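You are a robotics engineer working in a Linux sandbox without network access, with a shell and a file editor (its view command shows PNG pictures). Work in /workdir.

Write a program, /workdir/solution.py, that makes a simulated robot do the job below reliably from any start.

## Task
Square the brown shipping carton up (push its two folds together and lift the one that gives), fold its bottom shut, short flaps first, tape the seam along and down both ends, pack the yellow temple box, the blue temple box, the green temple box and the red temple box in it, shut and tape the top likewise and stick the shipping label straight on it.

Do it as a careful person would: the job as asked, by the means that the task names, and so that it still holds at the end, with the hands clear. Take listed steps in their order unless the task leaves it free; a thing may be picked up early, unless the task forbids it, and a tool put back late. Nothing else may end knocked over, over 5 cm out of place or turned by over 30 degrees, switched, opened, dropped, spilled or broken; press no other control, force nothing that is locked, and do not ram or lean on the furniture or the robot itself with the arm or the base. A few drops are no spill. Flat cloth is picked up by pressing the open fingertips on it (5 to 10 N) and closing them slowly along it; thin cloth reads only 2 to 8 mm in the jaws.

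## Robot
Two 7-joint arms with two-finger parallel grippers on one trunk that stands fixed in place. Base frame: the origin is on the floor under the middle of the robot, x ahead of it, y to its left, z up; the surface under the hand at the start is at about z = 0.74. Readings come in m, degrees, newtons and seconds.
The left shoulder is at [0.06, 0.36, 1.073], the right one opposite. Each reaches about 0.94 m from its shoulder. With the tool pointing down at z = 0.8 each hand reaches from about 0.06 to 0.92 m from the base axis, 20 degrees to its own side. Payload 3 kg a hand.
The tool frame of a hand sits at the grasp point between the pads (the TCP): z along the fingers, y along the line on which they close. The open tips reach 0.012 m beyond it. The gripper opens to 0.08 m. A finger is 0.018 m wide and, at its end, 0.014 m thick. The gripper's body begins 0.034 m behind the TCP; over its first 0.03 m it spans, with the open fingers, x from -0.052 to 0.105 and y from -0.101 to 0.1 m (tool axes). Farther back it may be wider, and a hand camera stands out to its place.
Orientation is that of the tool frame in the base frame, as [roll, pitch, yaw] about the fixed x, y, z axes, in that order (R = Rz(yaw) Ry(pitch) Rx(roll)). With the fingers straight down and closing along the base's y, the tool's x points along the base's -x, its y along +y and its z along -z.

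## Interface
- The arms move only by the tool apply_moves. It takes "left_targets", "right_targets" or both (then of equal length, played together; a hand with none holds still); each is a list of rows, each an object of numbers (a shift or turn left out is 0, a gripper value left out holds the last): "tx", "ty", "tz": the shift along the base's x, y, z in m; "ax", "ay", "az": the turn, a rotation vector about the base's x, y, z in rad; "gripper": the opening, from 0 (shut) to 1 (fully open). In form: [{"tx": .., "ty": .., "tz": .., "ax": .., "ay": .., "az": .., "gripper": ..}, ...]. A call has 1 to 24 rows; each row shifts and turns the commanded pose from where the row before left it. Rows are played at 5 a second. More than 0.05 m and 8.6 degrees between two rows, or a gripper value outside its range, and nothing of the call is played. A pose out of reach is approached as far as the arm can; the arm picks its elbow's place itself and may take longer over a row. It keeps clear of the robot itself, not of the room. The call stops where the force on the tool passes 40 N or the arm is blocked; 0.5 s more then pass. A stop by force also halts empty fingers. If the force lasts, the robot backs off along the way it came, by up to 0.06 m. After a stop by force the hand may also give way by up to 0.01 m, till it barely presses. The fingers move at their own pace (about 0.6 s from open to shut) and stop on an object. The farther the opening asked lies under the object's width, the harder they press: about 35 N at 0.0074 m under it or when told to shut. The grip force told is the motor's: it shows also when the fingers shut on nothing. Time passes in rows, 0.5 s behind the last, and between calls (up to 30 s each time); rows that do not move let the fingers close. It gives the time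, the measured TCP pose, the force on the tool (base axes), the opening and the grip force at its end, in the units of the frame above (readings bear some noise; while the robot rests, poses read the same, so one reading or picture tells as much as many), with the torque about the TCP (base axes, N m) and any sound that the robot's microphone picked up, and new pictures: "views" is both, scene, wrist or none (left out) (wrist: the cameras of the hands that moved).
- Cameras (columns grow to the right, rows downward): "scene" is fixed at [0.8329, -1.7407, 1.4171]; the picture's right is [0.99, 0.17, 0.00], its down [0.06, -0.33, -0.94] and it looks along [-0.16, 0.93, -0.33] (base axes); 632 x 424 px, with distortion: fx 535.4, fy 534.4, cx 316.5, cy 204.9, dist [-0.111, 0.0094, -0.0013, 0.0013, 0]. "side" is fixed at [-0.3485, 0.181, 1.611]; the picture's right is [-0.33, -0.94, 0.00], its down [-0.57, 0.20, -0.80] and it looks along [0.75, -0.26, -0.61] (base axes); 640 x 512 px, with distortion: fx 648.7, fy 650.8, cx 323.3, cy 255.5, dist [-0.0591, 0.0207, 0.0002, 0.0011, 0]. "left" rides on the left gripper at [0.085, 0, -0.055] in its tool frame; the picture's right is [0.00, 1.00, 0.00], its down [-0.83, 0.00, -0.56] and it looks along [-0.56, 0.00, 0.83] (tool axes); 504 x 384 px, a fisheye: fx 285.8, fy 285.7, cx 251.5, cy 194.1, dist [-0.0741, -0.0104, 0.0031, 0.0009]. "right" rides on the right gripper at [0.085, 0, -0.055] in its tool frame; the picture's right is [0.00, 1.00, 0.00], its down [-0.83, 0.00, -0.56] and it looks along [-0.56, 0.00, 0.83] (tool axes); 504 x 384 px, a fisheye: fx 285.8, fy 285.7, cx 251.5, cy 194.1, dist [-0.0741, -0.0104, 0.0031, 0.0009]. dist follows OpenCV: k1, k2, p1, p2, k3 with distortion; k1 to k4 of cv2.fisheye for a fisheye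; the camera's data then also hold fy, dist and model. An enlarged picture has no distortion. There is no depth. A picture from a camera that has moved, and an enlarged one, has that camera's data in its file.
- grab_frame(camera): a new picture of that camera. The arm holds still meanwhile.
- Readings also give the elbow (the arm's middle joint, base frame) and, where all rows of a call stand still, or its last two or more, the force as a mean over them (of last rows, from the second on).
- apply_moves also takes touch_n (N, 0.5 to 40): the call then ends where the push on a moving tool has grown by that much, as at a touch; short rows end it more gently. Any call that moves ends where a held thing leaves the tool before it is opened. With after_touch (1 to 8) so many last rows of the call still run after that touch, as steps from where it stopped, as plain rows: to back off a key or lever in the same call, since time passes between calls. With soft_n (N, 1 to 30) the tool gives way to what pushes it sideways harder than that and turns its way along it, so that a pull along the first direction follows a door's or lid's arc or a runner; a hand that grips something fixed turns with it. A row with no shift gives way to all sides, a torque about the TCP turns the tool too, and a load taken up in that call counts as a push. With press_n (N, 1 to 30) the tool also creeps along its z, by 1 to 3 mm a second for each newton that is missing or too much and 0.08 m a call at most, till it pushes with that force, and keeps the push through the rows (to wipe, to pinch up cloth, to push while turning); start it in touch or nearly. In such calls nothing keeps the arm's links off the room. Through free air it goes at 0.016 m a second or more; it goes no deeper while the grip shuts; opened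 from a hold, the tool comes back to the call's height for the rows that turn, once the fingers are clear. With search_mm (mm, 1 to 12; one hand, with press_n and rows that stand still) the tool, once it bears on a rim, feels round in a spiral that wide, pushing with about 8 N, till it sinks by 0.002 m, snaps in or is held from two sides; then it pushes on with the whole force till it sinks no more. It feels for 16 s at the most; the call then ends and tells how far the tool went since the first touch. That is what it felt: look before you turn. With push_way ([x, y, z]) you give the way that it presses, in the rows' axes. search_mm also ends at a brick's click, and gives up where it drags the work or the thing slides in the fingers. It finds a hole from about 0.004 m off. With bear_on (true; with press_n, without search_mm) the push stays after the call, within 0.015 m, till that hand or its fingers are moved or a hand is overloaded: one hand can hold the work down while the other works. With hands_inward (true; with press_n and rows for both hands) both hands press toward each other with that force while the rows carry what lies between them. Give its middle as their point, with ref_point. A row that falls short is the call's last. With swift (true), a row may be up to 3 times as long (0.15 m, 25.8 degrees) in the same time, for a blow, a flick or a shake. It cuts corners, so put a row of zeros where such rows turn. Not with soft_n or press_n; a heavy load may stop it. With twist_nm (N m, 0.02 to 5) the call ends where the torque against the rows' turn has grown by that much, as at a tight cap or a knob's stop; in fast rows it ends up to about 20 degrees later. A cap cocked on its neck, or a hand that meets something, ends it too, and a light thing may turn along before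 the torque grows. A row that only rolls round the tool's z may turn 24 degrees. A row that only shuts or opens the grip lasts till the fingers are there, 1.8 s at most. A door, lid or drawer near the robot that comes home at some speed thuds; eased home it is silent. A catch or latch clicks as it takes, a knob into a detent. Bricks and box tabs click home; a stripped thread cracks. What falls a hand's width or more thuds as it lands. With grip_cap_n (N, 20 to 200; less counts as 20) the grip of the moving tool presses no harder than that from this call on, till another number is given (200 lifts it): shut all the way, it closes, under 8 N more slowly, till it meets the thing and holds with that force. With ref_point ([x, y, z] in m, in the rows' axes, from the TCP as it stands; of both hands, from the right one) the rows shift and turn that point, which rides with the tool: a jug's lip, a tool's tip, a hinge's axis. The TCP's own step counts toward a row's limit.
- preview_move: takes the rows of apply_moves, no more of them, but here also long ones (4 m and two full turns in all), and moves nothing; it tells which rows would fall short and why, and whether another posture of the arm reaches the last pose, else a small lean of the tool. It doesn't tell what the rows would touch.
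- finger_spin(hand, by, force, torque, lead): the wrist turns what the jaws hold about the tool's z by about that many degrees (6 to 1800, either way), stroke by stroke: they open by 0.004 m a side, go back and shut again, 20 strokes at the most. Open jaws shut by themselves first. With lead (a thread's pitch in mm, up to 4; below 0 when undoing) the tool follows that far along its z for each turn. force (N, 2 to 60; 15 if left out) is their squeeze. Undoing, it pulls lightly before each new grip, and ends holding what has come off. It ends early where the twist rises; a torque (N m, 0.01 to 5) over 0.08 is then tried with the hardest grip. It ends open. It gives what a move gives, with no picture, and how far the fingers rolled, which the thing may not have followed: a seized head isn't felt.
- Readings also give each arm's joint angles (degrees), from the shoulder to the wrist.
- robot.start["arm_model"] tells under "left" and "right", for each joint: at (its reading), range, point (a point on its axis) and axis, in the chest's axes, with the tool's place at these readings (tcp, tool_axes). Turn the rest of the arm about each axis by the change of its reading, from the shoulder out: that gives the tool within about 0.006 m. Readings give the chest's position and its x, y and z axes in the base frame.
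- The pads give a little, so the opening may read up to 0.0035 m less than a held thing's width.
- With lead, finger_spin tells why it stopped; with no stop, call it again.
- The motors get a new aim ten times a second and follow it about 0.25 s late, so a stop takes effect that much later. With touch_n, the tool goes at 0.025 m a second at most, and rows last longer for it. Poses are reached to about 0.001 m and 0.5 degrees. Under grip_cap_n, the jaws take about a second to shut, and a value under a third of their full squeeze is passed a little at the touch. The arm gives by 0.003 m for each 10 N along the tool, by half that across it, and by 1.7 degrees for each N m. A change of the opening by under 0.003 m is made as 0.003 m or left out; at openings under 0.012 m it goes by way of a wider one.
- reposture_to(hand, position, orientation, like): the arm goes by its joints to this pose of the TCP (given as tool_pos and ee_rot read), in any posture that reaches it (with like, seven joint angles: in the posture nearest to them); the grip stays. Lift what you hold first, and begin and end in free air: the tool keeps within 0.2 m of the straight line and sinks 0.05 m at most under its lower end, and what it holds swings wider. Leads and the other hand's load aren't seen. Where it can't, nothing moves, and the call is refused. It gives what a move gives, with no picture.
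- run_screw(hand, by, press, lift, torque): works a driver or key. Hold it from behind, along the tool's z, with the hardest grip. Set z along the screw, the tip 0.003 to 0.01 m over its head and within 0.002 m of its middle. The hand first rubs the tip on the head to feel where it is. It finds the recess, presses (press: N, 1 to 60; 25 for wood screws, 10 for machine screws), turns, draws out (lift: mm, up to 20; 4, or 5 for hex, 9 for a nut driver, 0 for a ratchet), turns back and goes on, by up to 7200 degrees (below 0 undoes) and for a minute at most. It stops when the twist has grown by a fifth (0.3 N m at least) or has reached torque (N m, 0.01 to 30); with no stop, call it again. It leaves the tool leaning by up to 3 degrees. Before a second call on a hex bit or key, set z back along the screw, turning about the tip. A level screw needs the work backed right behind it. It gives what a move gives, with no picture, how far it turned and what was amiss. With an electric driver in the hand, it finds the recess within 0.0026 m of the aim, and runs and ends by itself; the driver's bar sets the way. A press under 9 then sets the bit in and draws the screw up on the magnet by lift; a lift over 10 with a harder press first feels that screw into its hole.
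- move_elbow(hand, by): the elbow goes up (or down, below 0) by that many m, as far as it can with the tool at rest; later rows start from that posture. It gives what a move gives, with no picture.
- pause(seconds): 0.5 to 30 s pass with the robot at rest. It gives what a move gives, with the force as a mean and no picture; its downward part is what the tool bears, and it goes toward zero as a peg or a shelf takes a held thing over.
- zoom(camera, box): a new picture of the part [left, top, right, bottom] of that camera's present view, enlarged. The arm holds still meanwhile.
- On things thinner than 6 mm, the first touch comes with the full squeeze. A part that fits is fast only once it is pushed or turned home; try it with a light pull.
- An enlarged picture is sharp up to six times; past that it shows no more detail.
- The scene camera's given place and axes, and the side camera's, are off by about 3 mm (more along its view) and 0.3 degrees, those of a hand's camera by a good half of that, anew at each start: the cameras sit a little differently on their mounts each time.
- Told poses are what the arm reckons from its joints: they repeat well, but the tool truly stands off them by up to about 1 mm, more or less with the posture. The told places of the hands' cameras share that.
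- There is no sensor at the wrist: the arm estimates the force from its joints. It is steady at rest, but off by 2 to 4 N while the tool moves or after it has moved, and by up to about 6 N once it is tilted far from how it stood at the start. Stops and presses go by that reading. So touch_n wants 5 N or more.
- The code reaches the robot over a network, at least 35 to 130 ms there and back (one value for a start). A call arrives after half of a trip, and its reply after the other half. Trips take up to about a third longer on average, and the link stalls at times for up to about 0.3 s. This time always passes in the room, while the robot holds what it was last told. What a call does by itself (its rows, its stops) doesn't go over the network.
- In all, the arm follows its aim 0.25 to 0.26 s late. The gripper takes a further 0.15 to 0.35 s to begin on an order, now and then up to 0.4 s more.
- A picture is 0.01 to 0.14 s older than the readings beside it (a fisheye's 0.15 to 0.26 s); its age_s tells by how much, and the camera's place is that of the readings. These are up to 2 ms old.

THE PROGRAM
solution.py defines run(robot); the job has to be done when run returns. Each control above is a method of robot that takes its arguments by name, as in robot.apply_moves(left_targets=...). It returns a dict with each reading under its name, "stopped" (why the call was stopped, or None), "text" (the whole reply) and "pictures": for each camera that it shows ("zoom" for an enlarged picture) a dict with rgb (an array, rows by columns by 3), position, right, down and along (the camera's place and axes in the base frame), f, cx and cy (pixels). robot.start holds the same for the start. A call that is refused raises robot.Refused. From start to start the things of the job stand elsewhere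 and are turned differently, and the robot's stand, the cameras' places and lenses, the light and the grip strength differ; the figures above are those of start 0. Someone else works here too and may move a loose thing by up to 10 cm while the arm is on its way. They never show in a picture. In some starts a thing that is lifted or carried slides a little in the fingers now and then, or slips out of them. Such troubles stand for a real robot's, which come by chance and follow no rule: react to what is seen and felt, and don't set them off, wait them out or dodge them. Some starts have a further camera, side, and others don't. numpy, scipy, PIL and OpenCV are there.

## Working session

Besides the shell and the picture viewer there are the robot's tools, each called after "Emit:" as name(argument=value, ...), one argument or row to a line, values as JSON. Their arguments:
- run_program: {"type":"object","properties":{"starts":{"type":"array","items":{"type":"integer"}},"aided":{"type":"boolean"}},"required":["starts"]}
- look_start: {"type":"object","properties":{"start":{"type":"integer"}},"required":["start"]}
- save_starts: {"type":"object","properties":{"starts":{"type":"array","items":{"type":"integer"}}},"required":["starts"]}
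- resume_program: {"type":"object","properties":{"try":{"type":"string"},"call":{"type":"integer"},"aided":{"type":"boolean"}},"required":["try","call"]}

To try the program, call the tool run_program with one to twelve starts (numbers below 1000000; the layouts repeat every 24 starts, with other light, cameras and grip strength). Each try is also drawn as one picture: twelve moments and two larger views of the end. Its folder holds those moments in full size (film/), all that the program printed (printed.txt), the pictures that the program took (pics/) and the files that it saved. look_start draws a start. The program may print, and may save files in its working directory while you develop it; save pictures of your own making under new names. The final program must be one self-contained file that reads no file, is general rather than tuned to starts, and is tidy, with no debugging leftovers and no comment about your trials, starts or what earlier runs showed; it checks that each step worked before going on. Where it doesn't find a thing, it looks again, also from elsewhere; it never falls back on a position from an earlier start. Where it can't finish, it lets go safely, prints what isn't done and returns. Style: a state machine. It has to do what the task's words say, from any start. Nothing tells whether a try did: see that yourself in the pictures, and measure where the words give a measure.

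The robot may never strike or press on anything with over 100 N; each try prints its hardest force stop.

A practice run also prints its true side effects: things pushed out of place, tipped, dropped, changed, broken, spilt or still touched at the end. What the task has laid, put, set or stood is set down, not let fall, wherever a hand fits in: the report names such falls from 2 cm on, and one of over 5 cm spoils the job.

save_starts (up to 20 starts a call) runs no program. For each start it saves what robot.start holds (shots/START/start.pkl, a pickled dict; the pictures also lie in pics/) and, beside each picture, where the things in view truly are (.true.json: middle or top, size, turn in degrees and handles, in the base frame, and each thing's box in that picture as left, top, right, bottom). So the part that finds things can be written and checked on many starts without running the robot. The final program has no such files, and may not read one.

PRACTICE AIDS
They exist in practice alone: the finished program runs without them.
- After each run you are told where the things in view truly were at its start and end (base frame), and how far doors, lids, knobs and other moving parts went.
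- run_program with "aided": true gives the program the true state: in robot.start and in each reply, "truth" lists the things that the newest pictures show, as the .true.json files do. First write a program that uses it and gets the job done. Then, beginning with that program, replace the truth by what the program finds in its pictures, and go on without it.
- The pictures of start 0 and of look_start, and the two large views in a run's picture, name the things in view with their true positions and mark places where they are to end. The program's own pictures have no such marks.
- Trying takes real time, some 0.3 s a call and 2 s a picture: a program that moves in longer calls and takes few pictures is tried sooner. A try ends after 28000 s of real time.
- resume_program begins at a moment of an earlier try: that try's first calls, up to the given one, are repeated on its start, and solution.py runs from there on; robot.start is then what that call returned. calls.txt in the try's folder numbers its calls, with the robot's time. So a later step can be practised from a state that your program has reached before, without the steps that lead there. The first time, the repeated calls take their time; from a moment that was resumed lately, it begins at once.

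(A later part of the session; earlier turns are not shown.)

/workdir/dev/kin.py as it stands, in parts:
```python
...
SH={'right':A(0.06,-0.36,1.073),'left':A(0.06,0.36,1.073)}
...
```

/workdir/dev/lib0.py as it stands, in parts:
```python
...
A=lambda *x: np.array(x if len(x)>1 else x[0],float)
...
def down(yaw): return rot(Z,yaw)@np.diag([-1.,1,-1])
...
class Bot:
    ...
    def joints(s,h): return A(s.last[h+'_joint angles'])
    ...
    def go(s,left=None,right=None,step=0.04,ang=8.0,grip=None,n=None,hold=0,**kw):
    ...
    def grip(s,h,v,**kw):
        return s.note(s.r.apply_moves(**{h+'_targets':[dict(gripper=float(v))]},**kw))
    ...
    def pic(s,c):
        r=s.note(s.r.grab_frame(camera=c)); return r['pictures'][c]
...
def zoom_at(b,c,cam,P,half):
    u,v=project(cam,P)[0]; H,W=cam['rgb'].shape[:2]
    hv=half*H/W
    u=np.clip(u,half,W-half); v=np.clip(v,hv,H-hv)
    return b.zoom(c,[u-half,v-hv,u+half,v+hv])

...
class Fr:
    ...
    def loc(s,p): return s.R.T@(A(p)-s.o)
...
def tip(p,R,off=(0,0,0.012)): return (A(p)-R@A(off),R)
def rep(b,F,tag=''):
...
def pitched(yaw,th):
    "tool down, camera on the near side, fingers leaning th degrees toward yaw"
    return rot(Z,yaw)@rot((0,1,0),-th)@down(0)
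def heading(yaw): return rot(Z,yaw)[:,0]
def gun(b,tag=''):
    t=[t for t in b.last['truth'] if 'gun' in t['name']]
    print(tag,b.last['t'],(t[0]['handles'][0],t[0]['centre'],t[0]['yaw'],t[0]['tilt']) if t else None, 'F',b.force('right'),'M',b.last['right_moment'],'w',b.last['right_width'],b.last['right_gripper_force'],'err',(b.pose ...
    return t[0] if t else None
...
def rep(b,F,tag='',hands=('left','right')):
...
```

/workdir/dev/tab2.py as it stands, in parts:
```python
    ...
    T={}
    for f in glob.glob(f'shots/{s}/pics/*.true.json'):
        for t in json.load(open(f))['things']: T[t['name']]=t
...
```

View /workdir/start0/pics/000_scene.png

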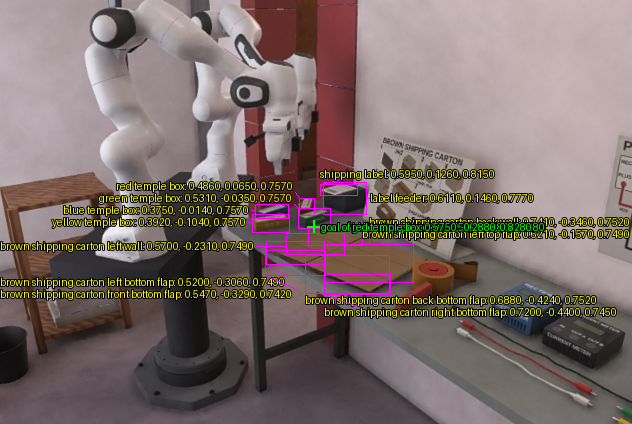

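```bash
cd /workdir; ls pics dev; ls runs/015_start3/pics | head -50; ls runs/016_start3/pics; ls runs/022_start3/pics | tail -8; cat dev/mos.py
```

```text
dev:
__pycache__
kin.py
last.sh
lib0.py
m.png
mos.py
tab.py
tab2.py
tab3.py

pics:
040_right.json
040_right.png
040_scene.json
040_scene.png
041_left.json
041_left.png
042_right.json
042_right.png
042_scene.json
042_scene.png
043_right.json
043_right.png
043_scene.json
043_scene.png
044_scene.json
044_scene.png
045_zoom.json
045_zoom.png
046_right.json
046_right.png
047_scene.json
047_scene.png
048_zoom.json
048_zoom.png
049_right.json
049_right.png
050_scene.json
050_scene.png
051_zoom.json
051_zoom.png
052_right.json
052_right.png
053_scene.json
053_scene.png
054_zoom.json
054_zoom.png
055_right.json
055_right.png
056_scene.json
056_scene.png
057_zoom.json
057_zoom.png
062_zoom.json
062_zoom.png
065_right.json
065_right.png
067_scene.json
067_scene.png
068_zoom.json
068_zoom.png
069_right.json
069_right.png
070_scene.json
070_scene.png
071_zoom.json
071_zoom.png
072_right.json
072_right.png
073_scene.json
073_scene.png
074_zoom.json
074_zoom.png
075_right.json
075_right.png
076_right.json
076_right.png
078_scene.json
078_scene.png
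079_zoom.json
079_zoom.png
080_right.json
080_right.png
081_scene.json
081_scene.png
082_zoom.json
082_zoom.png
083_right.json
083_right.png
084_scene.json
084_scene.png
085_zoom.json
085_zoom.png
088_scene.json
088_scene.png
089_scene.json
089_scene.png
090_side.json
090_side.png
091_scene.json
091_scene.png
import sys, cv2, numpy as np
def mos(files, out, cols=3, w=632):
    ims=[]
    for f in files:
        im=cv2.imread(f)
        if im is None: im=np.zeros((100,100,3),np.uint8)
        s=w/im.shape[1]
        im=cv2.resize(im,None,fx=s,fy=s,interpolation=cv2.INTER_AREA if s<1 else cv2.INTER_CUBIC)
        cv2.putText(im,'/'.join(f.split('/')[-3:]),(3,14),0,0.45,(0,255,255),1)
        ims.append(im)
    h=max(i.shape[0] for i in ims)
    rows=(len(ims)+cols-1)//cols
    M=np.zeros((rows*h,cols*w+2,3),np.uint8)
    for k,i in enumerate(ims):
        M[(k//cols)*h:(k//cols)*h+i.shape[0],(k%cols)*w:(k%cols)*w+i.shape[1]]=i
    cv2.imwrite(out,M)
if __name__=='__main__':
    mos(sys.argv[4:],sys.argv[1],int(sys.argv[2]),int(sys.argv[3]))
```

```bash
cd /workdir; python3 dev/mos.py dev/m.png 2 640 runs/015_start3/pics/045_zoom.png runs/016_start3/pics/068_zoom.png runs/022_start3/pics/090_side.png runs/022_start3/pics/091_scene.png; ls runs/00[1-5]*/pics | head -80
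```

```text
runs/003_start3/pics:
000_left.json
000_left.png
000_right.json
000_right.png
000_scene.json
000_scene.png
000_side.json
000_side.png

runs/004_start3/pics:
000_left.json
000_left.png
000_right.json
000_right.png
000_scene.json
000_scene.png
000_side.json
000_side.png
001_zoom.json
001_zoom.png
002_zoom.json
002_zoom.png
003_zoom.json
003_zoom.png
004_zoom.json
004_zoom.png
005_zoom.json
005_zoom.png
006_zoom.json
006_zoom.png
007_zoom.json
007_zoom.png
008_zoom.json
008_zoom.png
009_zoom.json
009_zoom.png

runs/005_start3/pics:
000_left.json
000_left.png
000_right.json
000_right.png
000_scene.json
000_scene.png
000_side.json
000_side.png
001_right.json
001_right.png
002_right.json
002_right.png
```

View /workdir/dev/m.png

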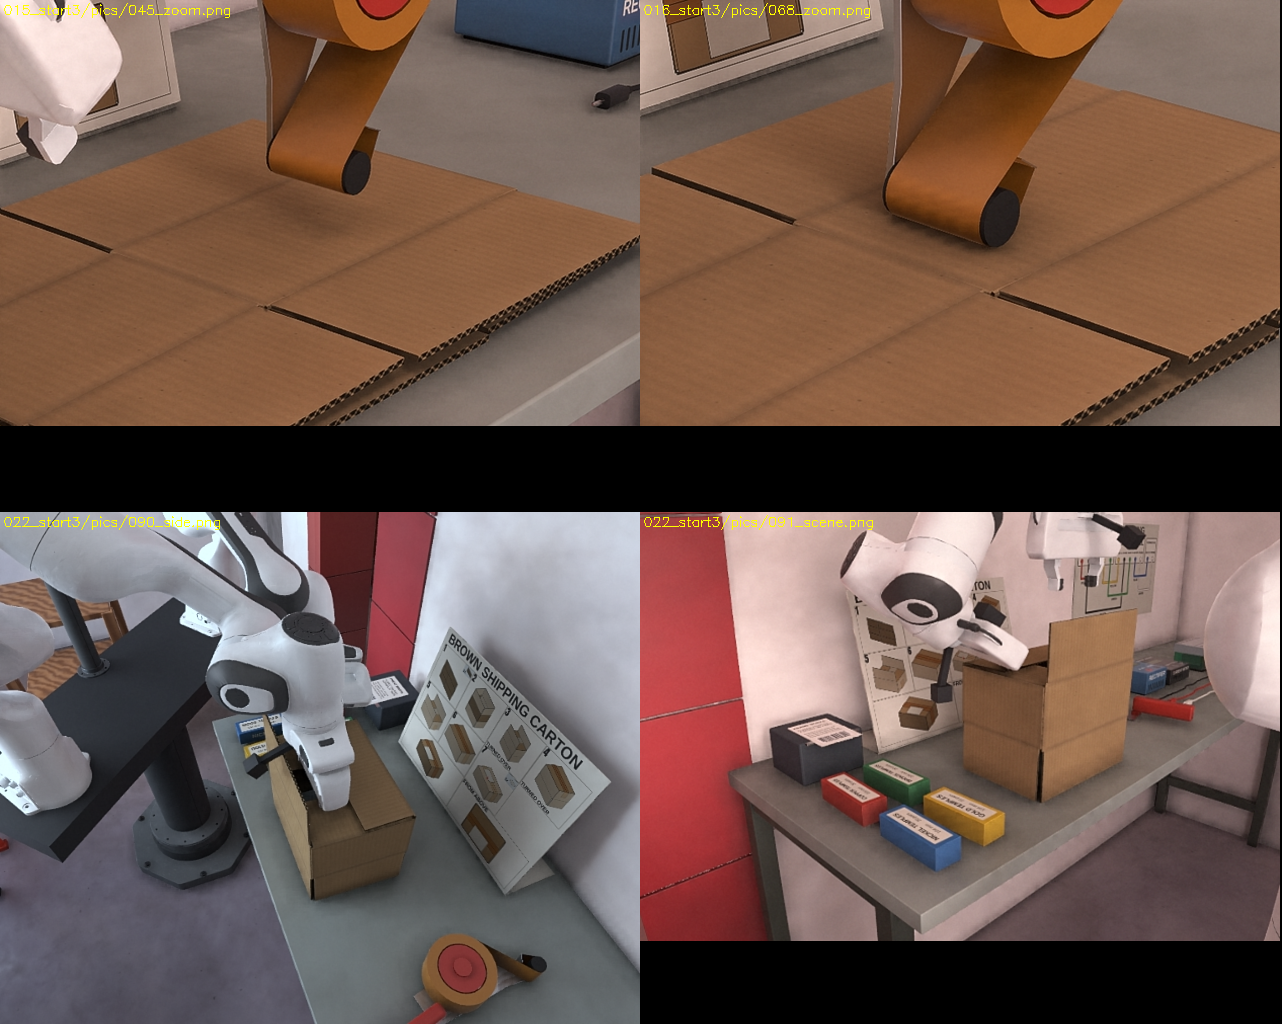

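```bash
cd /workdir; python3 dev/mos.py dev/m.png 3 520 runs/004_start3/pics/00[1-9]_zoom.png
```

```text
(no output)
```

View /workdir/dev/m.png

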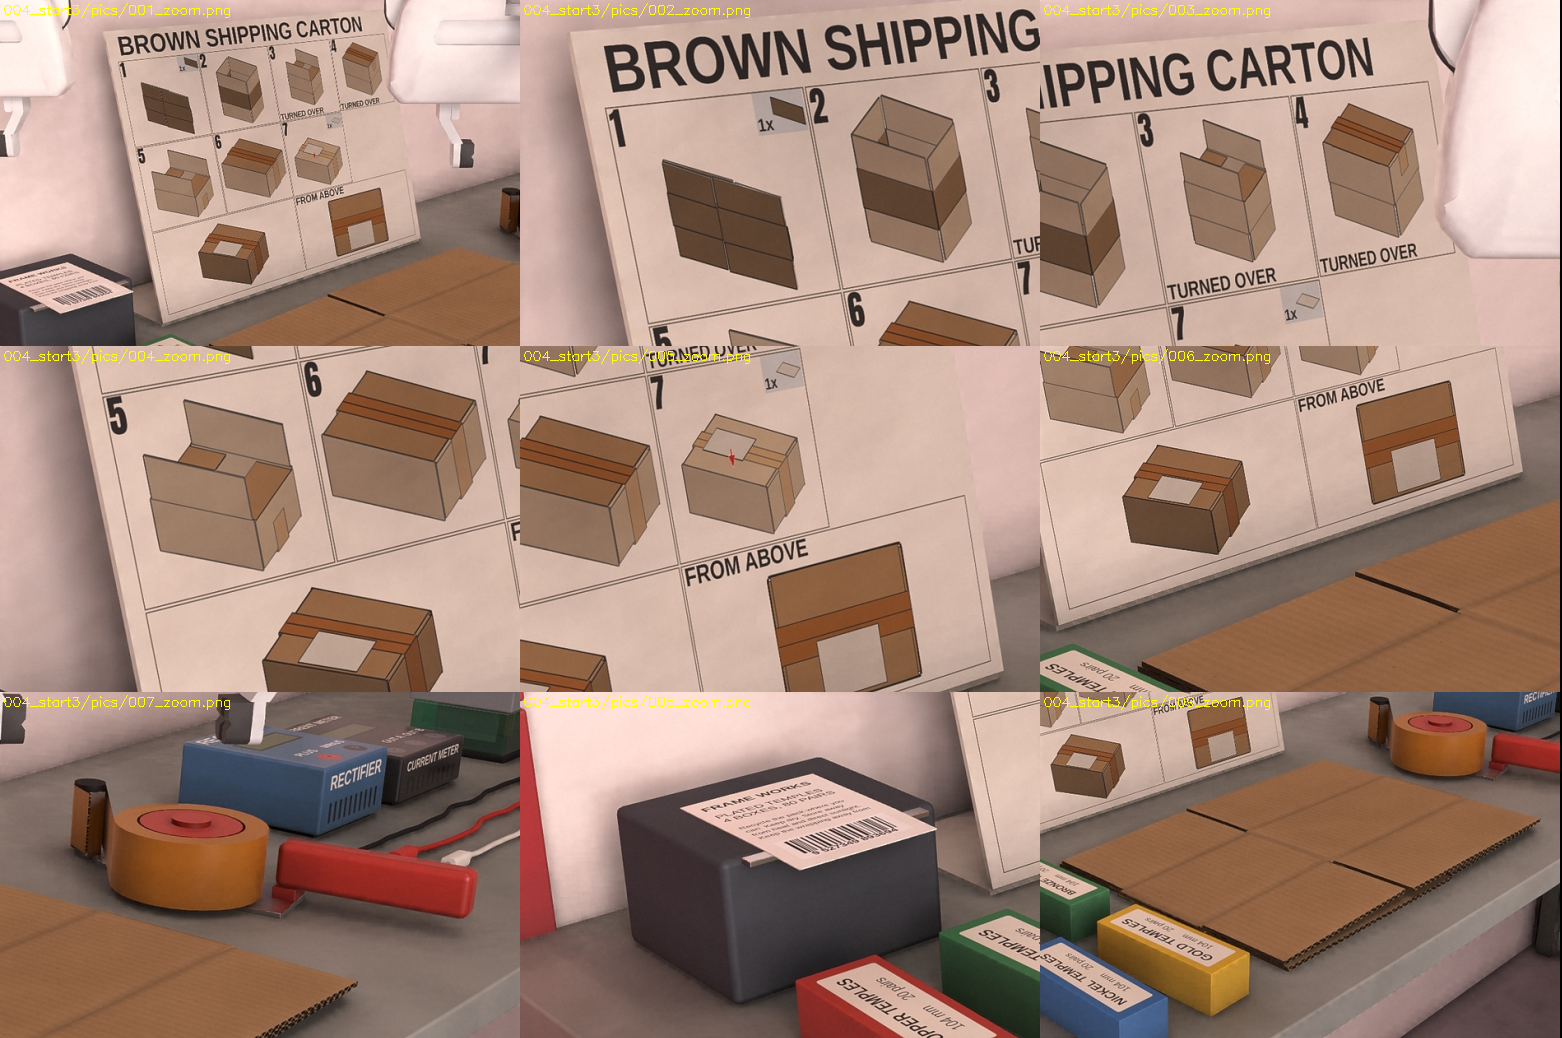

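```bash
cd /workdir
cat > solution.py <<'E'
import sys; sys.path.insert(0,'/workdir/dev')
from kin import *
def run(robot):
    b=Bot(robot)
    K=Fr((0.6716,-0.2381,0.74),-46); K=Fr(K(-0.002,0,0),-46)
    R=K.R@down(90)
    RL=K.R@pitched(-15,55); off=(0.009,0,0.012)
    b.go(left=tip(K(-0.105,0.03,0.1895),RL,off),step=0.006); rep(b,K,'slide')
    def lg(be,r=0.0845):
        t=np.radians(be); return tip(K(0.03,-(0.087-r*np.sin(t)+0.004),0.187+r*np.cos(t)+0.002*np.sin(t)),R)
    b.go(right=[tip(K(0.03,-0.091,0.31),R)+(0,),tip(K(0.03,-0.091,0.278),R)],hold=3)
    for Bs in([0],[8,16,24,35],[45,55,65],[78,90]):
        r=b.go(right=[lg(x) for x in Bs],step=0.006,hold=2,views='scene'); rep(b,K,Bs[-1])
        if r['stopped']: return
    b.go(right=tip(K(0.03,0,0.1885),R),step=0.003,hold=2,views='scene'); rep(b,K,'seam')
    RL=K.R@pitched(0,45)
    b.go(left=[tip(K(-0.105,0.03,0.21),RL,off),tip(K(-0.10,0,0.21),RL,off)+(0.6,)],hold=3,views='scene'); rep(b,K,'lup')
    b.go(left=tip(K(-0.10,0,0.1865),RL,off),step=0.005,hold=3,views='scene'); rep(b,K,'ldown')
    b.go(right=tip(K(0.03,0,0.26),R),views='both'); rep(b,K,'rup')
    b.go(right=[(K(0.25,-0.1,0.3),R,1),(A(0.80,-0.55,0.92),pitched(15,25))],views='wrist')
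    t=gun(b,'look')
    h=A(t['handles'][0]); a=heading(t['yaw']); c=heading(t['yaw']+90)
    R=pitched(25,35)
    p=h-0.04*a+0.005*c; p[2]=0.772
    b.go(right=[(p+Z*0.06,R),(p,R)],views='wrist'); gun(b,'straddle')
    b.grip('right',0,views='wrist'); gun(b,'grip')
    p=A(0.765,-0.53,0.772)
    b.go(right=(p,pitched(25,35)),step=0.015,views='wrist'); gun(b,'drag')
    b.grip('right',1)
    b.go(right=(b.cmd['right'][0]+Z*0.1+heading(30)*0.06,pitched(30,15)),views='wrist'); t=gun(b,'look')
    h=A(t['handles'][0]); a=heading(t['yaw']); c=heading(t['yaw']+90)
    R=pitched(t['yaw'],43); p=h+0.034*a+Z*0.004
    b.go(right=[(p-R[:,2]*0.02+Z*0.07,R),(p,R)],step=0.02,views='wrist'); gun(b,'at')
    b.grip('right',0,views='wrist'); gun(b,'grip')
    b.go(right=(p+Z*0.1,R),step=0.02,hold=3,views='both'); gun(b,'lift')
    rep(b,K)
E
```

```text
(no output)
```

Emit:
resume_program(
  try="022_start3",
  call=69,
  aided=true,
)

```text
start 3: the program crashed; ended at 152 s after 11 calls; force stops 1, the hardest at 42 N; side effects: ship carton back bottom is still touched; picture: runs/023_start3/film.png
truly, at the start (base frame, m): brown shipping carton middle [0.645, -0.168, 0.742], turned -45.0 degrees; yellow temple box middle [0.457, -0.094, 0.757], turned 47.0 degrees; brown shipping carton inside top [0.613, -0.2, 0.828], turned -45.0 degrees; blue temple box middle [0.401, -0.038, 0.757], turned 43.0 degrees; green temple box middle [0.564, 0.012, 0.757], turned 46.0 degrees; red temple box middle [0.507, 0.068, 0.757], turned 43.0 degrees; shipping label middle [0.634, 0.139, 0.815], turned -45.0 degrees; label feeder middle [0.653, 0.158, 0.777], turned -45.0 degrees; brown shipping carton left bottom flap middle [0.556, -0.207, 0.749], turned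 to 0.0 degrees (shut 90.0, open 0.0); brown shipping carton front bottom flap middle [0.578, -0.235, 0.742], turned to 0.0 degrees (shut 90.0, open 0.0); brown shipping carton left wall middle [0.62, -0.144, 0.749], turned to 2.0 degrees (shut 90.0, open 0.0); brown shipping carton back bottom flap middle [0.699, -0.355, 0.752], turned to 0.0 degrees (shut 90.0, open 0.0); brown shipping carton left top flap middle [0.684, -0.08, 0.749], turned to 0.0 degrees (shut 90.0, open 0.0); brown shipping carton front top flap middle [0.711, -0.102, 0.742], turned to 0.0 degrees (shut 90.0, open 0.0); brown shipping carton right bottom flap middle [0.726, -0.377, 0.745], turned to -0.0 degrees (shut 90.0, open 0.0); brown shipping carton back wall middle [0.765, -0.289, 0.752], turned to 178.0 degrees (shut 90.0, open 0.0)
truly, at the end (base frame, m): brown shipping carton middle [0.659, -0.279, 0.876], turned -16.0 degrees; yellow temple box middle [0.457, -0.094, 0.757], turned 47.0 degrees; blue temple box middle [0.401, -0.038, 0.757], turned 43.0 degrees; green temple box middle [0.564, 0.012, 0.757], turned 46.0 degrees; red temple box middle [0.507, 0.068, 0.757], turned 43.0 degrees; shipping label middle [0.634, 0.139, 0.815], turned -45.0 degrees; brown shipping carton left bottom flap middle [0.61, -0.176, 0.923], turned to 90.0 degrees (shut 90.0, open 0.0); brown shipping carton left wall middle [0.569, -0.163, 0.876], turned to 87.7 degrees (shut 90.0, open 0.0); brown shipping carton back bottom flap middle [0.702, -0.156, 0.927], turned to 90.3 degrees (shut 90.0, open 0.0); brown shipping carton front bottom flap middle [0.665, -0.257, 0.964], turned to 32.1 degrees (shut 90.0, open 0.0); brown shipping carton back wall middle [0.714, -0.115, 0.876], turned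 to 92.3 degrees (shut 90.0, open 0.0); brown shipping carton left top flap middle [0.569, -0.162, 0.786], turned to -1.0 degrees (shut 90.0, open 0.0); brown shipping carton right bottom flap middle [0.762, -0.217, 0.923], turned to 90.0 degrees (shut 90.0, open 0.0); brown shipping carton back top flap middle [0.713, -0.115, 0.783], turned to 1.2 degrees (shut 90.0, open 0.0); brown shipping carton front top flap middle [0.658, -0.28, 0.783], turned to -1.3 degrees (shut 90.0, open 0.0); brown shipping carton right wall middle [0.803, -0.231, 0.876], turned to 87.7 degrees (shut 90.0, open 0.0)
truly, parts that move: brown shipping carton left bottom flap turns from 90 (shut) to 0 (open) degrees: 0 at the start, 0 to 90.8 on the way, 90 at the end; brown shipping carton front bottom flap turns from 90 (shut) to 0 (open) degrees: 0 at the start, -0.2 to 63.2 on the way, 32.1 at the end; brown shipping carton left wall turns from 90 (shut) to 0 (open) degrees: 2 at the start, 2 to 87.7 on the way, 87.7 at the end; brown shipping carton back bottom flap turns from 90 (shut) to 0 (open) degrees: 0 at the start, -0.4 to 90.3 on the way, 90.3 at the end; brown shipping carton left top flap turns from 90 (shut) to 0 (open) degrees: 0 at the start, -1.1 to 0 on the way, -1 at the end; brown shipping carton front top flap turns from 90 (shut) to 0 (open) degrees: 0 at the start, -5.2 to 3.2 on the way, -1.3 at the end; brown shipping carton right bottom flap turns from 90 (shut) to 0 (open) degrees: -0 at the start, -0 to 90.8 on the way, 90 at the end; brown shipping carton back wall turns from 90 (shut) to 0 (open) degrees: 178 at the start, 92.2 to 178 on the way, 92.3 at the end
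slide t=131.1 C[-15 -75 136] y-5 t90 Kb90 Kt2 Lb90 Lw88 Rb90 |l[-110 31 204] F[-2 -1 2] w0|r[2 -39 322] F[0 -0 -1] w80
0 t=134.3 C[-16 -76 136] y-5 t90 Kb90 Kt2 Lb90 Lw88 Rb90 Rw88 |l[-110 31 203] F[-2 0 2] w0|r[30 -91 284] F[1 0 1] w0
35 t=137.1 C[-3 -44 136] y5 t90 Kb90 Fb8 Lb90 Lw88 Rb90 Rw88 |l[-110 32 203] F[-3 3 1] w0|r[31 -43 270] F[2 -4 4] w0
65 t=139.9 C[-3 -44 136] y6 t90 Kb90 Fb41 Lb90 Lw88 Rb90 Rw88 |l[-110 31 203] F[-2 1 2] w0|r[30 -14 242] F[-0 -3 11] w0 ERR5
90 t=142.3 C[-3 -42 136] y6 t90 Kb90 Fb63 Ft-2 Lb90 Lw88 Rb90 Rw88 |l[-111 32 201] F[-2 5 -6] w0|r[30 -3 223] F[-6 -5 39] w0 ERR22
seam t=143.3 C[-1 -39 136] y7 t90 Kb90 Fb62 Ft-2 Lb90 Lw88 Rb90 Rw88 |l[-110 34 202] F[-1 2 2] w0|r[32 -0 224] F[4 -0 8] w0 STOP stopped in row 3 (right hand): the force on the tool passed its limit at 42
lup t=145.3 C[21 -37 136] y29 t90 Kb75 Fb48 Ft-5 Lb89 Lw88 Rb90 Rw88 |l[-104 3 219] F[-6 2 -6] w48 ERR7|r[35 -1 232] F[5 -3 17] w0 ERR8
ldown t=147.6 C[21 -39 136] y29 t90 Kb90 Fb58 Ft-3 Lb90 Lw88 Rb90 Rw88 |l[-103 2 203] F[-5 0 8] w48|r[33 -1 226] F[5 1 8] w0
rup t=148.5 C[23 -37 136] y30 t90 Kb90 Fb33 Ft-2 Lb90 Lw88 Rb90 Rw88 |l[-102 3 203] F[-2 1 8] w48|r[28 -1 270] F[-0 -2 1] w0
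look 152.3 None F [ 0.9 -0.4  0.8] M [-0.2, 0.23, -0.07] w 0.0799 0.1 err [-0.     0.002 -0.003] [-32.  41.  20.  92.   2.  28. -36.] None
Traceback (most recent call last):
  File "solution.py", line 22, in run
    h=A(t['handles'][0]); a=heading(t['yaw']); c=heading(t['yaw']+90)
        ~^^^^^^^^^^^
TypeError: 'NoneType' object is not subscriptable
```

```bash
cd /workdir
cat >> dev/lib0.py <<'E'
def findgun(b,P,c='right',tag='gun'):
    cam=b.pic(c); zoom_at(b,c,cam,P,60); return gun(b,tag)
E
head -3 runs/022_start3/calls.txt; grep -n "10[3-9]\.[0-9] s" runs/022_start3/calls.txt
cat > solution.py <<'E'
import sys; sys.path.insert(0,'/workdir/dev')
from kin import *
def run(robot):
    b=Bot(robot)
    K=Fr((0.6716,-0.2381,0.74),-46); K=Fr(K(-0.003,0,0),-46)
    RL=K.R@down(-90); RR=K.R@pitched(90,30); off=(0.009,0,0.012)
    b.go(right=[(K(0.0,-0.1,0.36),None),tip(K(0.04,-0.16,0.30),RR)+(0.7,)])
    b.go(left=[tip(K(-0.25,0.04,0.33),RL)+(1,),tip(K(0,0.04,0.31),RL),tip(K(0,0.04,0.225),RL)],step=0.03,views='scene'); rep(b,K,'above'); print(b.joints('left'),b.joints('right'))
    b.go(left=tip(K(0,0.04,0.183),RL),step=0.007,views='scene'); rep(b,K,'hold')
    def near(be,r=0.06):
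        t=np.radians(be); d=0.002
        return tip(K(0.03,-(0.087-r*np.sin(t)+d*np.cos(t)),0.187+r*np.cos(t)+d*np.sin(t)),RR,(-0.009 if be<60 else 0.009*(be-75)/15,0,0.012))
    b.go(right=tip(K(0.03,-0.11,0.247),RR))
    for Bs in([0,10,20],[30,45],[60,75],[90]):
        r=b.go(right=[near(x) for x in Bs],step=0.008,hold=2,views='scene'); rep(b,K,Bs[-1])
        if r['stopped']: return
    b.go(right=(b.cmd['right'][0]-Z*0.003,None),hold=2,views='scene'); rep(b,K,'press')
    R2=K.R@pitched(0,50)
    b.go(left=[tip(K(0,0.04,0.31),RL),tip(K(-0.15,0.06,0.31),RL)+(0,),tip(K(-0.16,0.11,0.29),R2,off),tip(K(-0.10,0.115,0.25),R2,off)],views='scene'); rep(b,K,'lround'); print(b.joints('left'))
    def far(be,r=0.065):
        t=np.radians(be); d=0.002
        return tip(K(-0.10,(0.087-r*np.sin(t)+d*np.cos(t)+0.0135),0.187+r*np.cos(t)+d*np.sin(t)),R2,off)
    for Ws in([far(0),far(10),far(20)],[far(30),far(45)],[far(60,0.07),far(75,0.08)],[tip(K(-0.10,0.0,0.194),R2,off)],[tip(K(-0.10,0.0,0.185),R2,off)]):
        r=b.go(left=Ws,step=0.008,hold=2,views='scene'); rep(b,K,'far')
        if r['stopped']: return
    b.go(left=(None,None,0.6),hold=4,views='scene'); rep(b,K,'spread')
    b.go(right=tip(K(0.03,-0.05,0.26),RR),views='both'); rep(b,K,'rup')
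    b.go(right=[(K(0.25,-0.15,0.3),RR,1),(A(0.80,-0.55,0.92),pitched(15,25))],views='wrist')
    h=A(0.906,-0.536,0.769); a=heading(55); c=heading(55+90)
    R=pitched(25,35)
    p=h-0.04*a+0.005*c; p[2]=0.772
    b.go(right=[(p+Z*0.06,R),(p,R)],views='wrist'); gun(b,'straddle')
    b.grip('right',0,views='wrist'); gun(b,'grip')
    p=A(0.765,-0.53,0.772)
    b.go(right=(p,pitched(25,35)),step=0.015,views='wrist'); gun(b,'drag')
    b.grip('right',1)
    b.go(right=(b.cmd['right'][0]+Z*0.1+heading(30)*0.06,pitched(30,15)),views='wrist'); t=findgun(b,p+heading(30)*0.05)
    h=A(t['handles'][0]); a=heading(t['yaw']); c=heading(t['yaw']+90)
    R=pitched(t['yaw'],43); p=h+0.034*a+Z*0.004
    b.go(right=[(p-R[:,2]*0.02+Z*0.07,R),(p,R)],step=0.02,views='wrist'); gun(b,'at')
    b.grip('right',0,views='wrist'); gun(b,'grip')
    b.go(right=(p+Z*0.1,R),step=0.02,hold=3,views='both'); gun(b,'lift')
    rep(b,K)
E
```

```text
1 3.0 s apply_moves
2 4.7 s apply_moves
3 5.5 s apply_moves
56:56 105.3 s apply_moves
57:57 107.7 s apply_moves
58:58 109.5 s apply_moves
```

Emit:
resume_program(
  try="022_start3",
  call=56,
  aided=true,
)

```text
start 3: the program ran to its end; ended at 153 s after 28 calls; force stops 0; side effects: pc black lead a was pushed out of place; ship gun is still touched; picture: runs/024_start3/film.png
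truly, at the start (base frame, m): brown shipping carton middle [0.645, -0.168, 0.742], turned -45.0 degrees; yellow temple box middle [0.457, -0.094, 0.757], turned 47.0 degrees; brown shipping carton inside top [0.613, -0.2, 0.828], turned -45.0 degrees; blue temple box middle [0.401, -0.038, 0.757], turned 43.0 degrees; green temple box middle [0.564, 0.012, 0.757], turned 46.0 degrees; red temple box middle [0.507, 0.068, 0.757], turned 43.0 degrees; shipping label middle [0.634, 0.139, 0.815], turned -45.0 degrees; label feeder middle [0.653, 0.158, 0.777], turned -45.0 degrees; brown shipping carton left bottom flap middle [0.556, -0.207, 0.749], turned to 0.0 degrees (shut 90.0, open 0.0); brown shipping carton front bottom flap middle [0.578, -0.235, 0.742], turned to 0.0 degrees (shut 90.0, open 0.0); brown shipping carton left wall middle [0.62, -0.144, 0.749], turned to 2.0 degrees (shut 90.0, open 0.0); brown shipping carton back bottom flap middle [0.699, -0.355, 0.752], turned to 0.0 degrees (shut 90.0, open 0.0); brown shipping carton left top flap middle [0.684, -0.08, 0.749], turned to 0.0 degrees (shut 90.0, open 0.0); brown shipping carton front top flap middle [0.711, -0.102, 0.742], turned to 0.0 degrees (shut 90.0, open 0.0); brown shipping carton right bottom flap middle [0.726, -0.377, 0.745], turned to -0.0 degrees (shut 90.0, open 0.0); brown shipping carton back wall middle [0.765, -0.289, 0.752], turned to 178.0 degrees (shut 90.0, open 0.0)
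truly, at the end (base frame, m): brown shipping carton middle [0.661, -0.245, 0.876], turned -46.0 degrees; yellow temple box middle [0.457, -0.094, 0.757], turned 47.0 degrees; brown shipping carton inside top [0.724, -0.185, 0.921], turned -46.0 degrees; blue temple box middle [0.401, -0.038, 0.757], turned 43.0 degrees; green temple box middle [0.564, 0.012, 0.757], turned 46.0 degrees; red temple box middle [0.507, 0.068, 0.757], turned 43.0 degrees; shipping label middle [0.634, 0.139, 0.815], turned -45.0 degrees; red tape gun middle [0.883, -0.456, 0.866], turned 25.0 degrees; brown shipping carton front bottom flap middle [0.662, -0.245, 0.97], turned to 1.1 degrees (shut 90.0, open 0.0); brown shipping carton left bottom flap middle [0.669, -0.13, 0.936], turned to 72.9 degrees (shut 90.0, open 0.0); brown shipping carton back bottom flap middle [0.79, -0.129, 0.97], turned to -0.4 degrees (shut 90.0, open 0.0); brown shipping carton left wall middle [0.641, -0.1, 0.876], turned to 87.9 degrees (shut 90.0, open 0.0); brown shipping carton right bottom flap middle [0.783, -0.244, 0.937], turned to 71.4 degrees (shut 90.0, open 0.0); brown shipping carton right wall middle [0.811, -0.275, 0.876], turned to 87.9 degrees (shut 90.0, open 0.0); brown shipping carton right top flap middle [0.81, -0.274, 0.787], turned to 0.6 degrees (shut 90.0, open 0.0); black plug middle [1.036, -0.584, 0.746], turned -171.0 degrees
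truly, parts that move: brown shipping carton left bottom flap turns from 90 (shut) to 0 (open) degrees: 0 at the start, 0 to 73 on the way, 72.9 at the end; brown shipping carton front bottom flap turns from 90 (shut) to 0 (open) degrees: 0 at the start, -0.2 to 1.1 on the way, 1.1 at the end; brown shipping carton left wall turns from 90 (shut) to 0 (open) degrees: 2 at the start, 2 to 87.9 on the way, 87.9 at the end; brown shipping carton back bottom flap turns from 90 (shut) to 0 (open) degrees: 0 at the start, -0.4 to 0 on the way, -0.4 at the end; brown shipping carton left top flap turns from 90 (shut) to 0 (open) degrees: 0 at the start, -1.1 to 0 on the way, -1.1 at the end; brown shipping carton front top flap turns from 90 (shut) to 0 (open) degrees: 0 at the start, -5.7 to 0.6 on the way, -1.3 at the end; brown shipping carton right bottom flap turns from 90 (shut) to 0 (open) degrees: -0 at the start, -0 to 71.8 on the way, 71.4 at the end; brown shipping carton back wall turns from 90 (shut) to 0 (open) degrees: 178 at the start, 92.1 to 178 on the way, 92.1 at the end
6 Lb73 Lw88 Rb71 Rw88 |l[-79 17 337] F[-1 0 -2] w80 ERR99|r[32 -25 208] F[-1 -1 16] w56 ERR8
   TEXT ['left hand out of reach, approached as far as the arm can: row 1 (row 1: the arm would meet the other arm; short by 0.006 m and 0.0 degrees)']
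far t=129.3 C[1 -10 136] y0 t90 Ft-6 Lb73 Lw88 Rb71 Rw88 |l[-79 17 337] F[-1 0 -2] w80 ERR116|r[32 -25 208] F[-1 -1 16] w56 ERR8
   TEXT ['left hand out of reach, approached as far as the arm can: row 1 (row 1: the arm would meet the other arm; short by 0.007 m and 0.0 degrees)']
far t=130.1 C[1 -10 136] y0 t90 Ft-6 Lb73 Lw88 Rb71 Rw88 |l[-79 17 337] F[-1 0 -2] w80 ERR132|r[32 -25 208] F[-1 -1 16] w56 ERR8
far t=131.4 C[1 -10 136] y0 t90 Ft-6 Lb73 Lw88 Rb71 Rw88 |l[-79 17 328] F[-1 -1 -1] w80 ERR132|r[32 -25 208] F[-1 -1 16] w56 ERR7
spread t=133.4 C[1 -10 136] y0 t90 Ft-6 Lb73 Lw88 Rb71 Rw88 |l[-79 17 328] F[-2 -0 -2] w48 ERR132|r[32 -25 208] F[-1 -1 15] w56 ERR7
rup t=134.6 C[1 -12 136] y0 t90 Lb73 Lw88 Rb71 Rw88 |l[-79 17 328] F[-2 0 -1] w48 ERR132|r[30 -56 270] F[0 0 -0] w56
straddle 139.9 ([0.906, -0.536, 0.769], [0.945, -0.449, 0.769], 55.0, 0) F [ 1.  -0.3  0. ] M [-0.08, 0.2, -0.06] w 0.0797 0.1 err [ 0.001  0.001 -0.001] [-26.  74.  18.  56.  17.  29. -63.] None
grip 141.4 ([0.92, -0.547, 0.769], [0.997, -0.493, 0.769], 24.0, 0) F [ 0.7 -0.1 -0.8] M [-0.12, 0.19, -0.2] w 0.022 22.1 err [ 0.001  0.    -0.001] [-26.  74.  18.  56.  18.  29. -63.] None
drag 143.6 ([0.806, -0.511, 0.769], [0.884, -0.456, 0.769], 25.0, 0) F [ 0.7 -0.8 -0.4] M [0.13, -0.03, -0.15] w 0.022 21.8 err [ 0.001  0.001 -0.   ] [-40.  55.  30.  99.  23.   7. -74.] None
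gun 146.4 ([0.806, -0.511, 0.769], [0.884, -0.456, 0.769], 25.0, 0) F [ 0.2 -0.2  1.2] M [-0.13, 0.06, -0.16] w 0.0799 0.2 err [ 0.001  0.001 -0.   ] [-16.  48.   5.  80.   9.  42. -49.] None
at 149.0 ([0.806, -0.511, 0.769], [0.884, -0.456, 0.769], 25.0, 0) F [ 1.  -0.5 -0.4] M [-0.1, 0.22, -0.07] w 0.0799 0.0 err [ 0.002  0.001 -0.   ] [-35.  66.  33.  83.  26.   7. -78.] None
grip 150.4 ([0.806, -0.511, 0.769], [0.884, -0.456, 0.769], 25.0, 0) F [ 1.5 -0.7 -0.6] M [-0.05, 0.24, -0.04] w 0.022 22.3 err [ 0.002  0.    -0.   ] [-35.  66.  33.  83.  26.   7. -78.] None
lift 152.6 ([0.806, -0.511, 0.87], [0.883, -0.456, 0.866], 25.0, 2) F [-1.4 -0.6 -4.2] M [-0.37, 0.27, -0.21] w 0.022 22.0 err [ 0.001  0.001 -0.001] [-36.  52.  31.  90.  27.  13. -72.] None
 t=152.6 C[1 -12 136] y0 t90 Lb73 Lw88 Rb71 Rw88 |l[-78 18 328] F[-0 -1 -2] w48 ERR132|r[304 -59 132] F[-1 -1 -4] w22
```

```bash
cd /workdir; head -12 runs/024_start3/printed.txt | cut -c1-330; python3 dev/mos.py dev/m.png 3 520 $(ls runs/024_start3/pics/*scene.png | sed -n '1p;3p;7p'); python3 - <<'E'
import pickle
s=pickle.load(open('shots/3/start.pkl','rb'))
print(s.keys()); print(s['text'][:1500])
E
```

```text
   TEXT ['left hand out of reach, approached as far as the arm can: row 19 (row 19: the arm is stretched; short by 0.022 m and 0.0 degrees)']
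above t=112.3 C[-0 -87 136] y0 t90 Lb73 Lw88 Rb72 Rw88 |l[-77 39 327] F[1 -2 -3] w80 ERR118|r[40 -166 311] F[0 -1 -0] w56
[ 49.3  60.1 -27.8  27.8  23.6  94.8 -99.4] [-18.9 -10.4  12.4 138.8  41.9  38.8 -80.8]
hold t=114.8 C[-0 -87 136] y0 t90 Lb73 Lw88 Rb72 Rw88 |l[-78 40 286] F[0 -1 -2] w80 ERR119|r[40 -166 311] F[-0 -1 0] w56
20 t=118.0 C[1 -67 136] y0 t90 Lb73 Lw88 Rb72 Rw88 |l[-78 40 285] F[0 -1 -1] w80 ERR119|r[31 -82 250] F[1 -0 2] w56
45 t=120.3 C[0 -44 136] y0 t90 Lb73 Lw88 Rb72 Rw88 |l[-78 40 285] F[-1 -1 -0] w80 ERR119|r[31 -59 236] F[1 -1 1] w56
75 t=122.3 C[1 -19 136] y0 t90 Lb73 Lw88 Rb72 Rw88 |l[-78 40 285] F[-1 -1 -0] w80 ERR119|r[31 -35 215] F[0 -1 -0] w56
90 t=123.7 C[1 -10 136] y0 t90 Ft-5 Lb73 Lw88 Rb71 Rw88 |l[-78 40 286] F[-1 -1 -1] w80 ERR120|r[32 -25 209] F[-0 -3 13] w56 ERR6
press t=124.9 C[1 -10 136] y0 t90 Ft-6 Lb73 Lw88 Rb71 Rw88 |l[-78 40 286] F[-1 -1 -1] w80 ERR120|r[32 -25 209] F[0 -2 16] w55 ERR8
   TEXT ['left hand out of reach, approached as far as the arm can: row 2 (row 2: the arm is stretched; short by 0.014 m and 0.0 degrees)']
lround t=126.1 C[1 -10 136] y0 t90 Ft-6 Lb73 Lw88 Rb71 Rw88 |l[-79 39 336] F[-1 -1 -1] w80 ERR107|r[32 -25 208] F[-0 -1 16] w56 ERR8
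[ 47.   58.5 -19.   28.1  15.9  94.5 -98. ]
dict_keys(['stopped', 'text', 't', 'left_tool_pos', 'left_ee_rot', 'left_ft_force', 'left_moment', 'left_width', 'left_gripper_force', 'left_joint angles', 'left_elbow', 'right_tool_pos', 'right_ee_rot', 'right_ft_force', 'right_moment', 'right_width', 'right_gripper_force', 'right_joint angles', 'right_elbow', 'chest position', 'chest axes', 'pictures', 'arm_model'])
t: 0.0
left_tool_pos: [0.5058, 0.1841, 0.9805]
left_ee_rot: [180.0, 0.0, -180.0]
left_ft_force: [0.0, 0.0, 0.0]
left_moment: [0.0, 0.0, 0.0]
left_width: 0.0799
left_gripper_force: 0.0
left_joint angles: [15.9, -4.5, 5.6, 138.4, 0.6, 46.1, 21.1]
left_elbow: [0.1128, 0.3369, 1.3939]
right_tool_pos: [0.4548, -0.2454, 0.9846]
right_ee_rot: [-180.0, 0.0, -180.0]
right_ft_force: [0.0, 0.0, 0.0]
right_moment: [0.0, 0.0, 0.0]
right_width: 0.0799
right_gripper_force: 0.0
right_joint angles: [8.7, -16.6, 7.6, 150.5, 3.0, 45.9, 13.9]
right_elbow: [0.047, -0.3511, 1.399]
chest position: [0.0001, 0.0, 1.0731]
chest axes: [[1.0, -0.0002, 0.0], [0.0002, 1.0, 0.0], [0.0, 0.0, 1.0]]
```

View /workdir/dev/m.png

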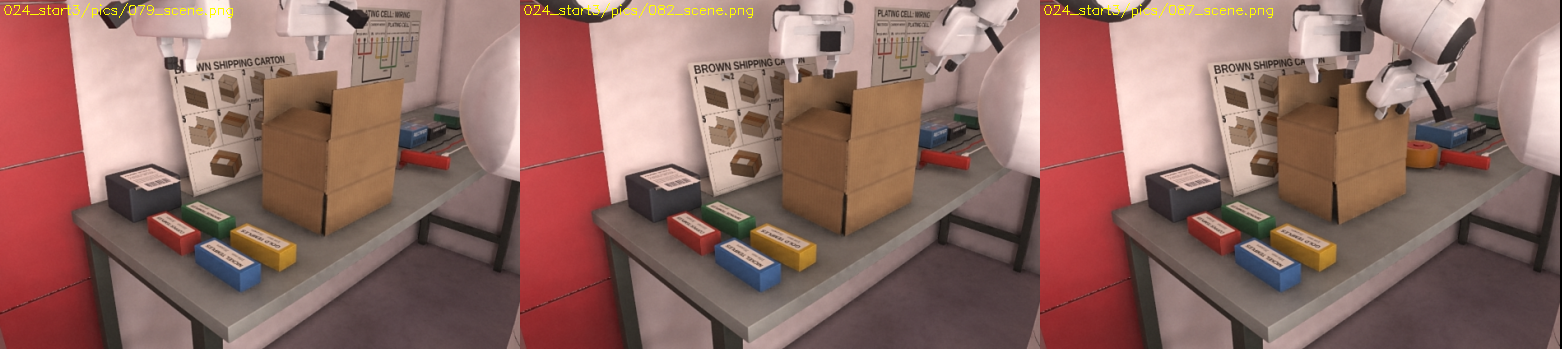

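```bash
cd /workdir; cat > dev/tab4.py <<'E'
import sys; sys.path.insert(0,'/workdir/dev')
from kin import *
import glob
T0=Fr((0,0,0.74),-45)
print('shoulders',T0.loc(SH['left']),T0.loc(SH['right']))
for s in range(24):
    T={}
    for f in glob.glob(f'shots/{s}/pics/*.true.json'):
        j=json.load(open(f)); 
        for t in (j if isinstance(j,list) else j.get('things',j.get('truth',[]))): T[t['name'].replace('brown shipping ','')]=t
    def L(n):
        if n not in T: return '   --   --  --'
        p=T0.loc(T[n]['centre'])*1000; return f"{p[0]:5.0f}{p[1]:5.0f}{(T[n]['yaw']+45+90)%180-90 if 'temple' not in n else (T[n]['yaw']+45)%180-90:4.0f}"
    c=A(T['carton']['centre'])
    print(f'{s:2d} C',L('carton'),f"dl{np.hypot(*(c-SH['left'])[:2]):.2f} |",'Y',L('yellow temple box'),'B',L('blue temple box'),'G',L('green temple box'),'R',L('red temple box'),'| lab',L('shipping label'), 'side' if glob.glob(f'shots/{s}/pics/*side.png') else '')
E
python3 dev/tab4.py
```

```text
shoulders [-0.2121  0.297   0.333 ] [ 0.297  -0.2121  0.333 ]
 0 C   602  247  11 dl0.82 | Y   351  204  -9 B   275  255   9 G   400  351   7 R   298  390  49 | lab   332  510   7 side
 1 C   638  298  -9 dl0.85 | Y   445  173  10 B   335  154 -48 G   416  339 -54 R   313  305   3 | lab   418  460 -10 side
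 2 C   575  337   0 dl0.79 | Y   393  276  -6 B   284  251  32 G   390  407   1 R   324  437   0 | lab   350  547   0 side
 3 C   575  337   0 dl0.79 | Y   390  257   2 B   310  257  -2 G   390  407   1 R   310  407  -2 | lab   350  547   0 side
 4 C   583  308  -6 dl0.80 | Y   409  211   1 B   287  231 -72 G   396  349  -6 R   324  349  10 | lab   379  492   3 side
 5 C   596  255   9 dl0.81 | Y   414  282   4 B   307  236  10 G   387  420 -25 R   280  429 -28 | lab   364  564  -3 sideTraceback (most recent call last):
  File "/workdir/dev/tab4.py", line 14, in <module>
    c=A(T['carton']['centre'])
        ~^^^^^^^^^^
KeyError: 'carton'
```

```bash
cd /workdir; sed -i "s/    c=A(T\['carton'\]\['centre'\])/    c=A(T['carton']['centre']) if 'carton' in T else A(0,0,0)/" dev/tab4.py; python3 dev/tab4.py; cat dev/tab3.py | head -30
```

```text
shoulders [-0.2121  0.297   0.333 ] [ 0.297  -0.2121  0.333 ]
 0 C   602  247  11 dl0.82 | Y   351  204  -9 B   275  255   9 G   400  351   7 R   298  390  49 | lab   332  510   7 side
 1 C   638  298  -9 dl0.85 | Y   445  173  10 B   335  154 -48 G   416  339 -54 R   313  305   3 | lab   418  460 -10 side
 2 C   575  337   0 dl0.79 | Y   393  276  -6 B   284  251  32 G   390  407   1 R   324  437   0 | lab   350  547   0 side
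 3 C   575  337   0 dl0.79 | Y   390  257   2 B   310  257  -2 G   390  407   1 R   310  407  -2 | lab   350  547   0 side
 4 C   583  308  -6 dl0.80 | Y   409  211   1 B   287  231 -72 G   396  349  -6 R   324  349  10 | lab   379  492   3 side
 5 C   596  255   9 dl0.81 | Y   414  282   4 B   307  236  10 G   387  420 -25 R   280  429 -28 | lab   364  564  -3 side
 6 C    --   --  -- dl0.36 | Y   489  276   2 B   426  224   1 G   489  424 -22 R   375  383  -5 | lab   407  567   2 side
 7 C   575  337   0 dl0.79 | Y   390  257   2 B   296  270  47 G   390  407   1 R   310  407  -2 | lab   350  547   0 side
 8 C   625  287   0 dl0.84 | Y   440  206   2 B   332  203 -25 G   441  357   1 R   360  357  -2 | lab   400  497   0 side
 9 C   585  337 -14 dl0.80 | Y   403  201  11 B   319  192   7 G   390  348 -22 R   297  346  13 | lab   320  493 -12 side
10 C   575  337   0 dl0.79 | Y   390  257   2 B   285  209  43 G   390  407   1 R   310  407  -2 | lab   350  547   0 side
11 C   600  249  10 dl0.81 | Y   417  232  -9 B   314  259 -24 G   375  402 -27 R   515  486 -72 | lab   332  556 -14 side
12 C   585  303  11 dl0.80 | Y   391  254  -5 B   289  227 -57 G   403  395  12 R   315  375   3 | lab   335  539  15 side
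13 C   575  237   0 dl0.79 | Y   422  149   6 B   291  110 -82 G   390  307   1 R   310  307  -2 | lab   351  447   0 side
14 C   575  337   0 dl0.79 | Y   390  257   2 B   310  257  -2 G   390  407   1 R   270  431  23 | lab   350  547   0 side
15 C   575  337   0 dl0.79 | Y   390  257   2 B   296  225 -90 G   322  461 -75 R   304  346  -1 | lab   350  547   0 side
16 C   575  337   0 dl0.79 | Y   390  257   2 B   293  273  81 G   390  407   1 R   310  407  -2 | lab   350  547   0 side
17 C   575  337   0 dl0.79 | Y   390  257   2 B   310  257  -2 G   390  407   1 R   272  390 -10 | lab   350  547   0 side
18 C   575  337   0 dl0.79 | Y   393  242  31 B   310  257  -2 G   395  430  -8 R   272  386   2 | lab   350  547   0 side
19 C   575  337   0 dl0.79 | Y   390  257   2 B   287  231   2 G   390  407   1 R   267  407  13 | lab   350  547   0 side
20 C   653  229  15 dl0.87 | Y   423  218 -11 B   338  362 -82 G   444  376  -1 R   325  210  -3 | lab   375  499  15 side
21 C   575  337   0 dl0.79 | Y   390  257   2 B   292  267  89 G   417  392  13 R   298  367  84 | lab   350  547   0 side
22 C   576  276  -2 dl0.79 | Y   392  250  -7 B   295  269  -5 G   385  388 -19 R   307  429   4 | lab   340  562  14 side
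23 C   579  217  14 dl0.80 | Y   411  183   1 B   281  206  -4 G   410  338   4 R   289  375 -66 | lab   334  473  -2 side
import sys; sys.path.insert(0,'/workdir/dev')
from lib0 import *
AR=arms(); R_=AR['right']
print(R_.lo,R_.hi,R_.at); print(AR['left'].lo,AR['left'].hi)
ROL=A(0.235,-0.0325,0)
def gunR(F,g):
    a=np.sin(np.radians(g))*F.u-np.cos(np.radians(g))*Z; n=-F.v
    return np.column_stack([a,np.cross(n,a),n])
def gripR(th,side):
    t=np.radians(th); z=A(np.sin(t),0,-np.cos(t))
    return tool(z,x=(-side,0,0))
rng=np.random.default_rng(0)
for yaw,c in((-45,(0.645,-0.168)),(-45,(0.68,-0.25)),(-25,(0.66,-0.2))):
  F=Fr((c[0],c[1],0.74),yaw)
  for th in(0,30,45):
    for side in(1,-1):
      path=[]
      for H in (0.187,0.105):
        path.append([(0.132,H-0.05,-20),(0.132,H,-15),(0.12,H+0.012,-10),(0,H+0.012,0),(-0.06,H+0.012,30),(-0.12,H+0.012,60),(-0.132,H,65),(-0.132,H-0.06,65),(-0.14,H-0.06,30)])
      out=''
      for P in path:
        best=None
        for tr in range(8):
            q=R_.at+rng.normal(size=7)*A(30,20,30,10,40,40,90)*(tr>0); q=np.clip(q,R_.lo+5,R_.hi-5); Q=[];E=[]
            for k,(u,z,g) in enumerate(P):
                Rg=gunR(F,g); p=F(u,0,z)+Rg@(A(0.03,0,0)-ROL); R=Rg@gripR(th,side)
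                q,e=R_.ik(p,R,q,pull=(R_.lo+R_.hi)/2 if k==0 else None); Q.append(q);E.append(e)
            Q=A(Q); m=np.minimum(Q-R_.lo,R_.hi-Q).min(0)
            sc=(max(E)<1e-3)*100+m.min()-max(E)*100
            if best is None or sc>best[0]: best=(sc,m,Q,E)
```

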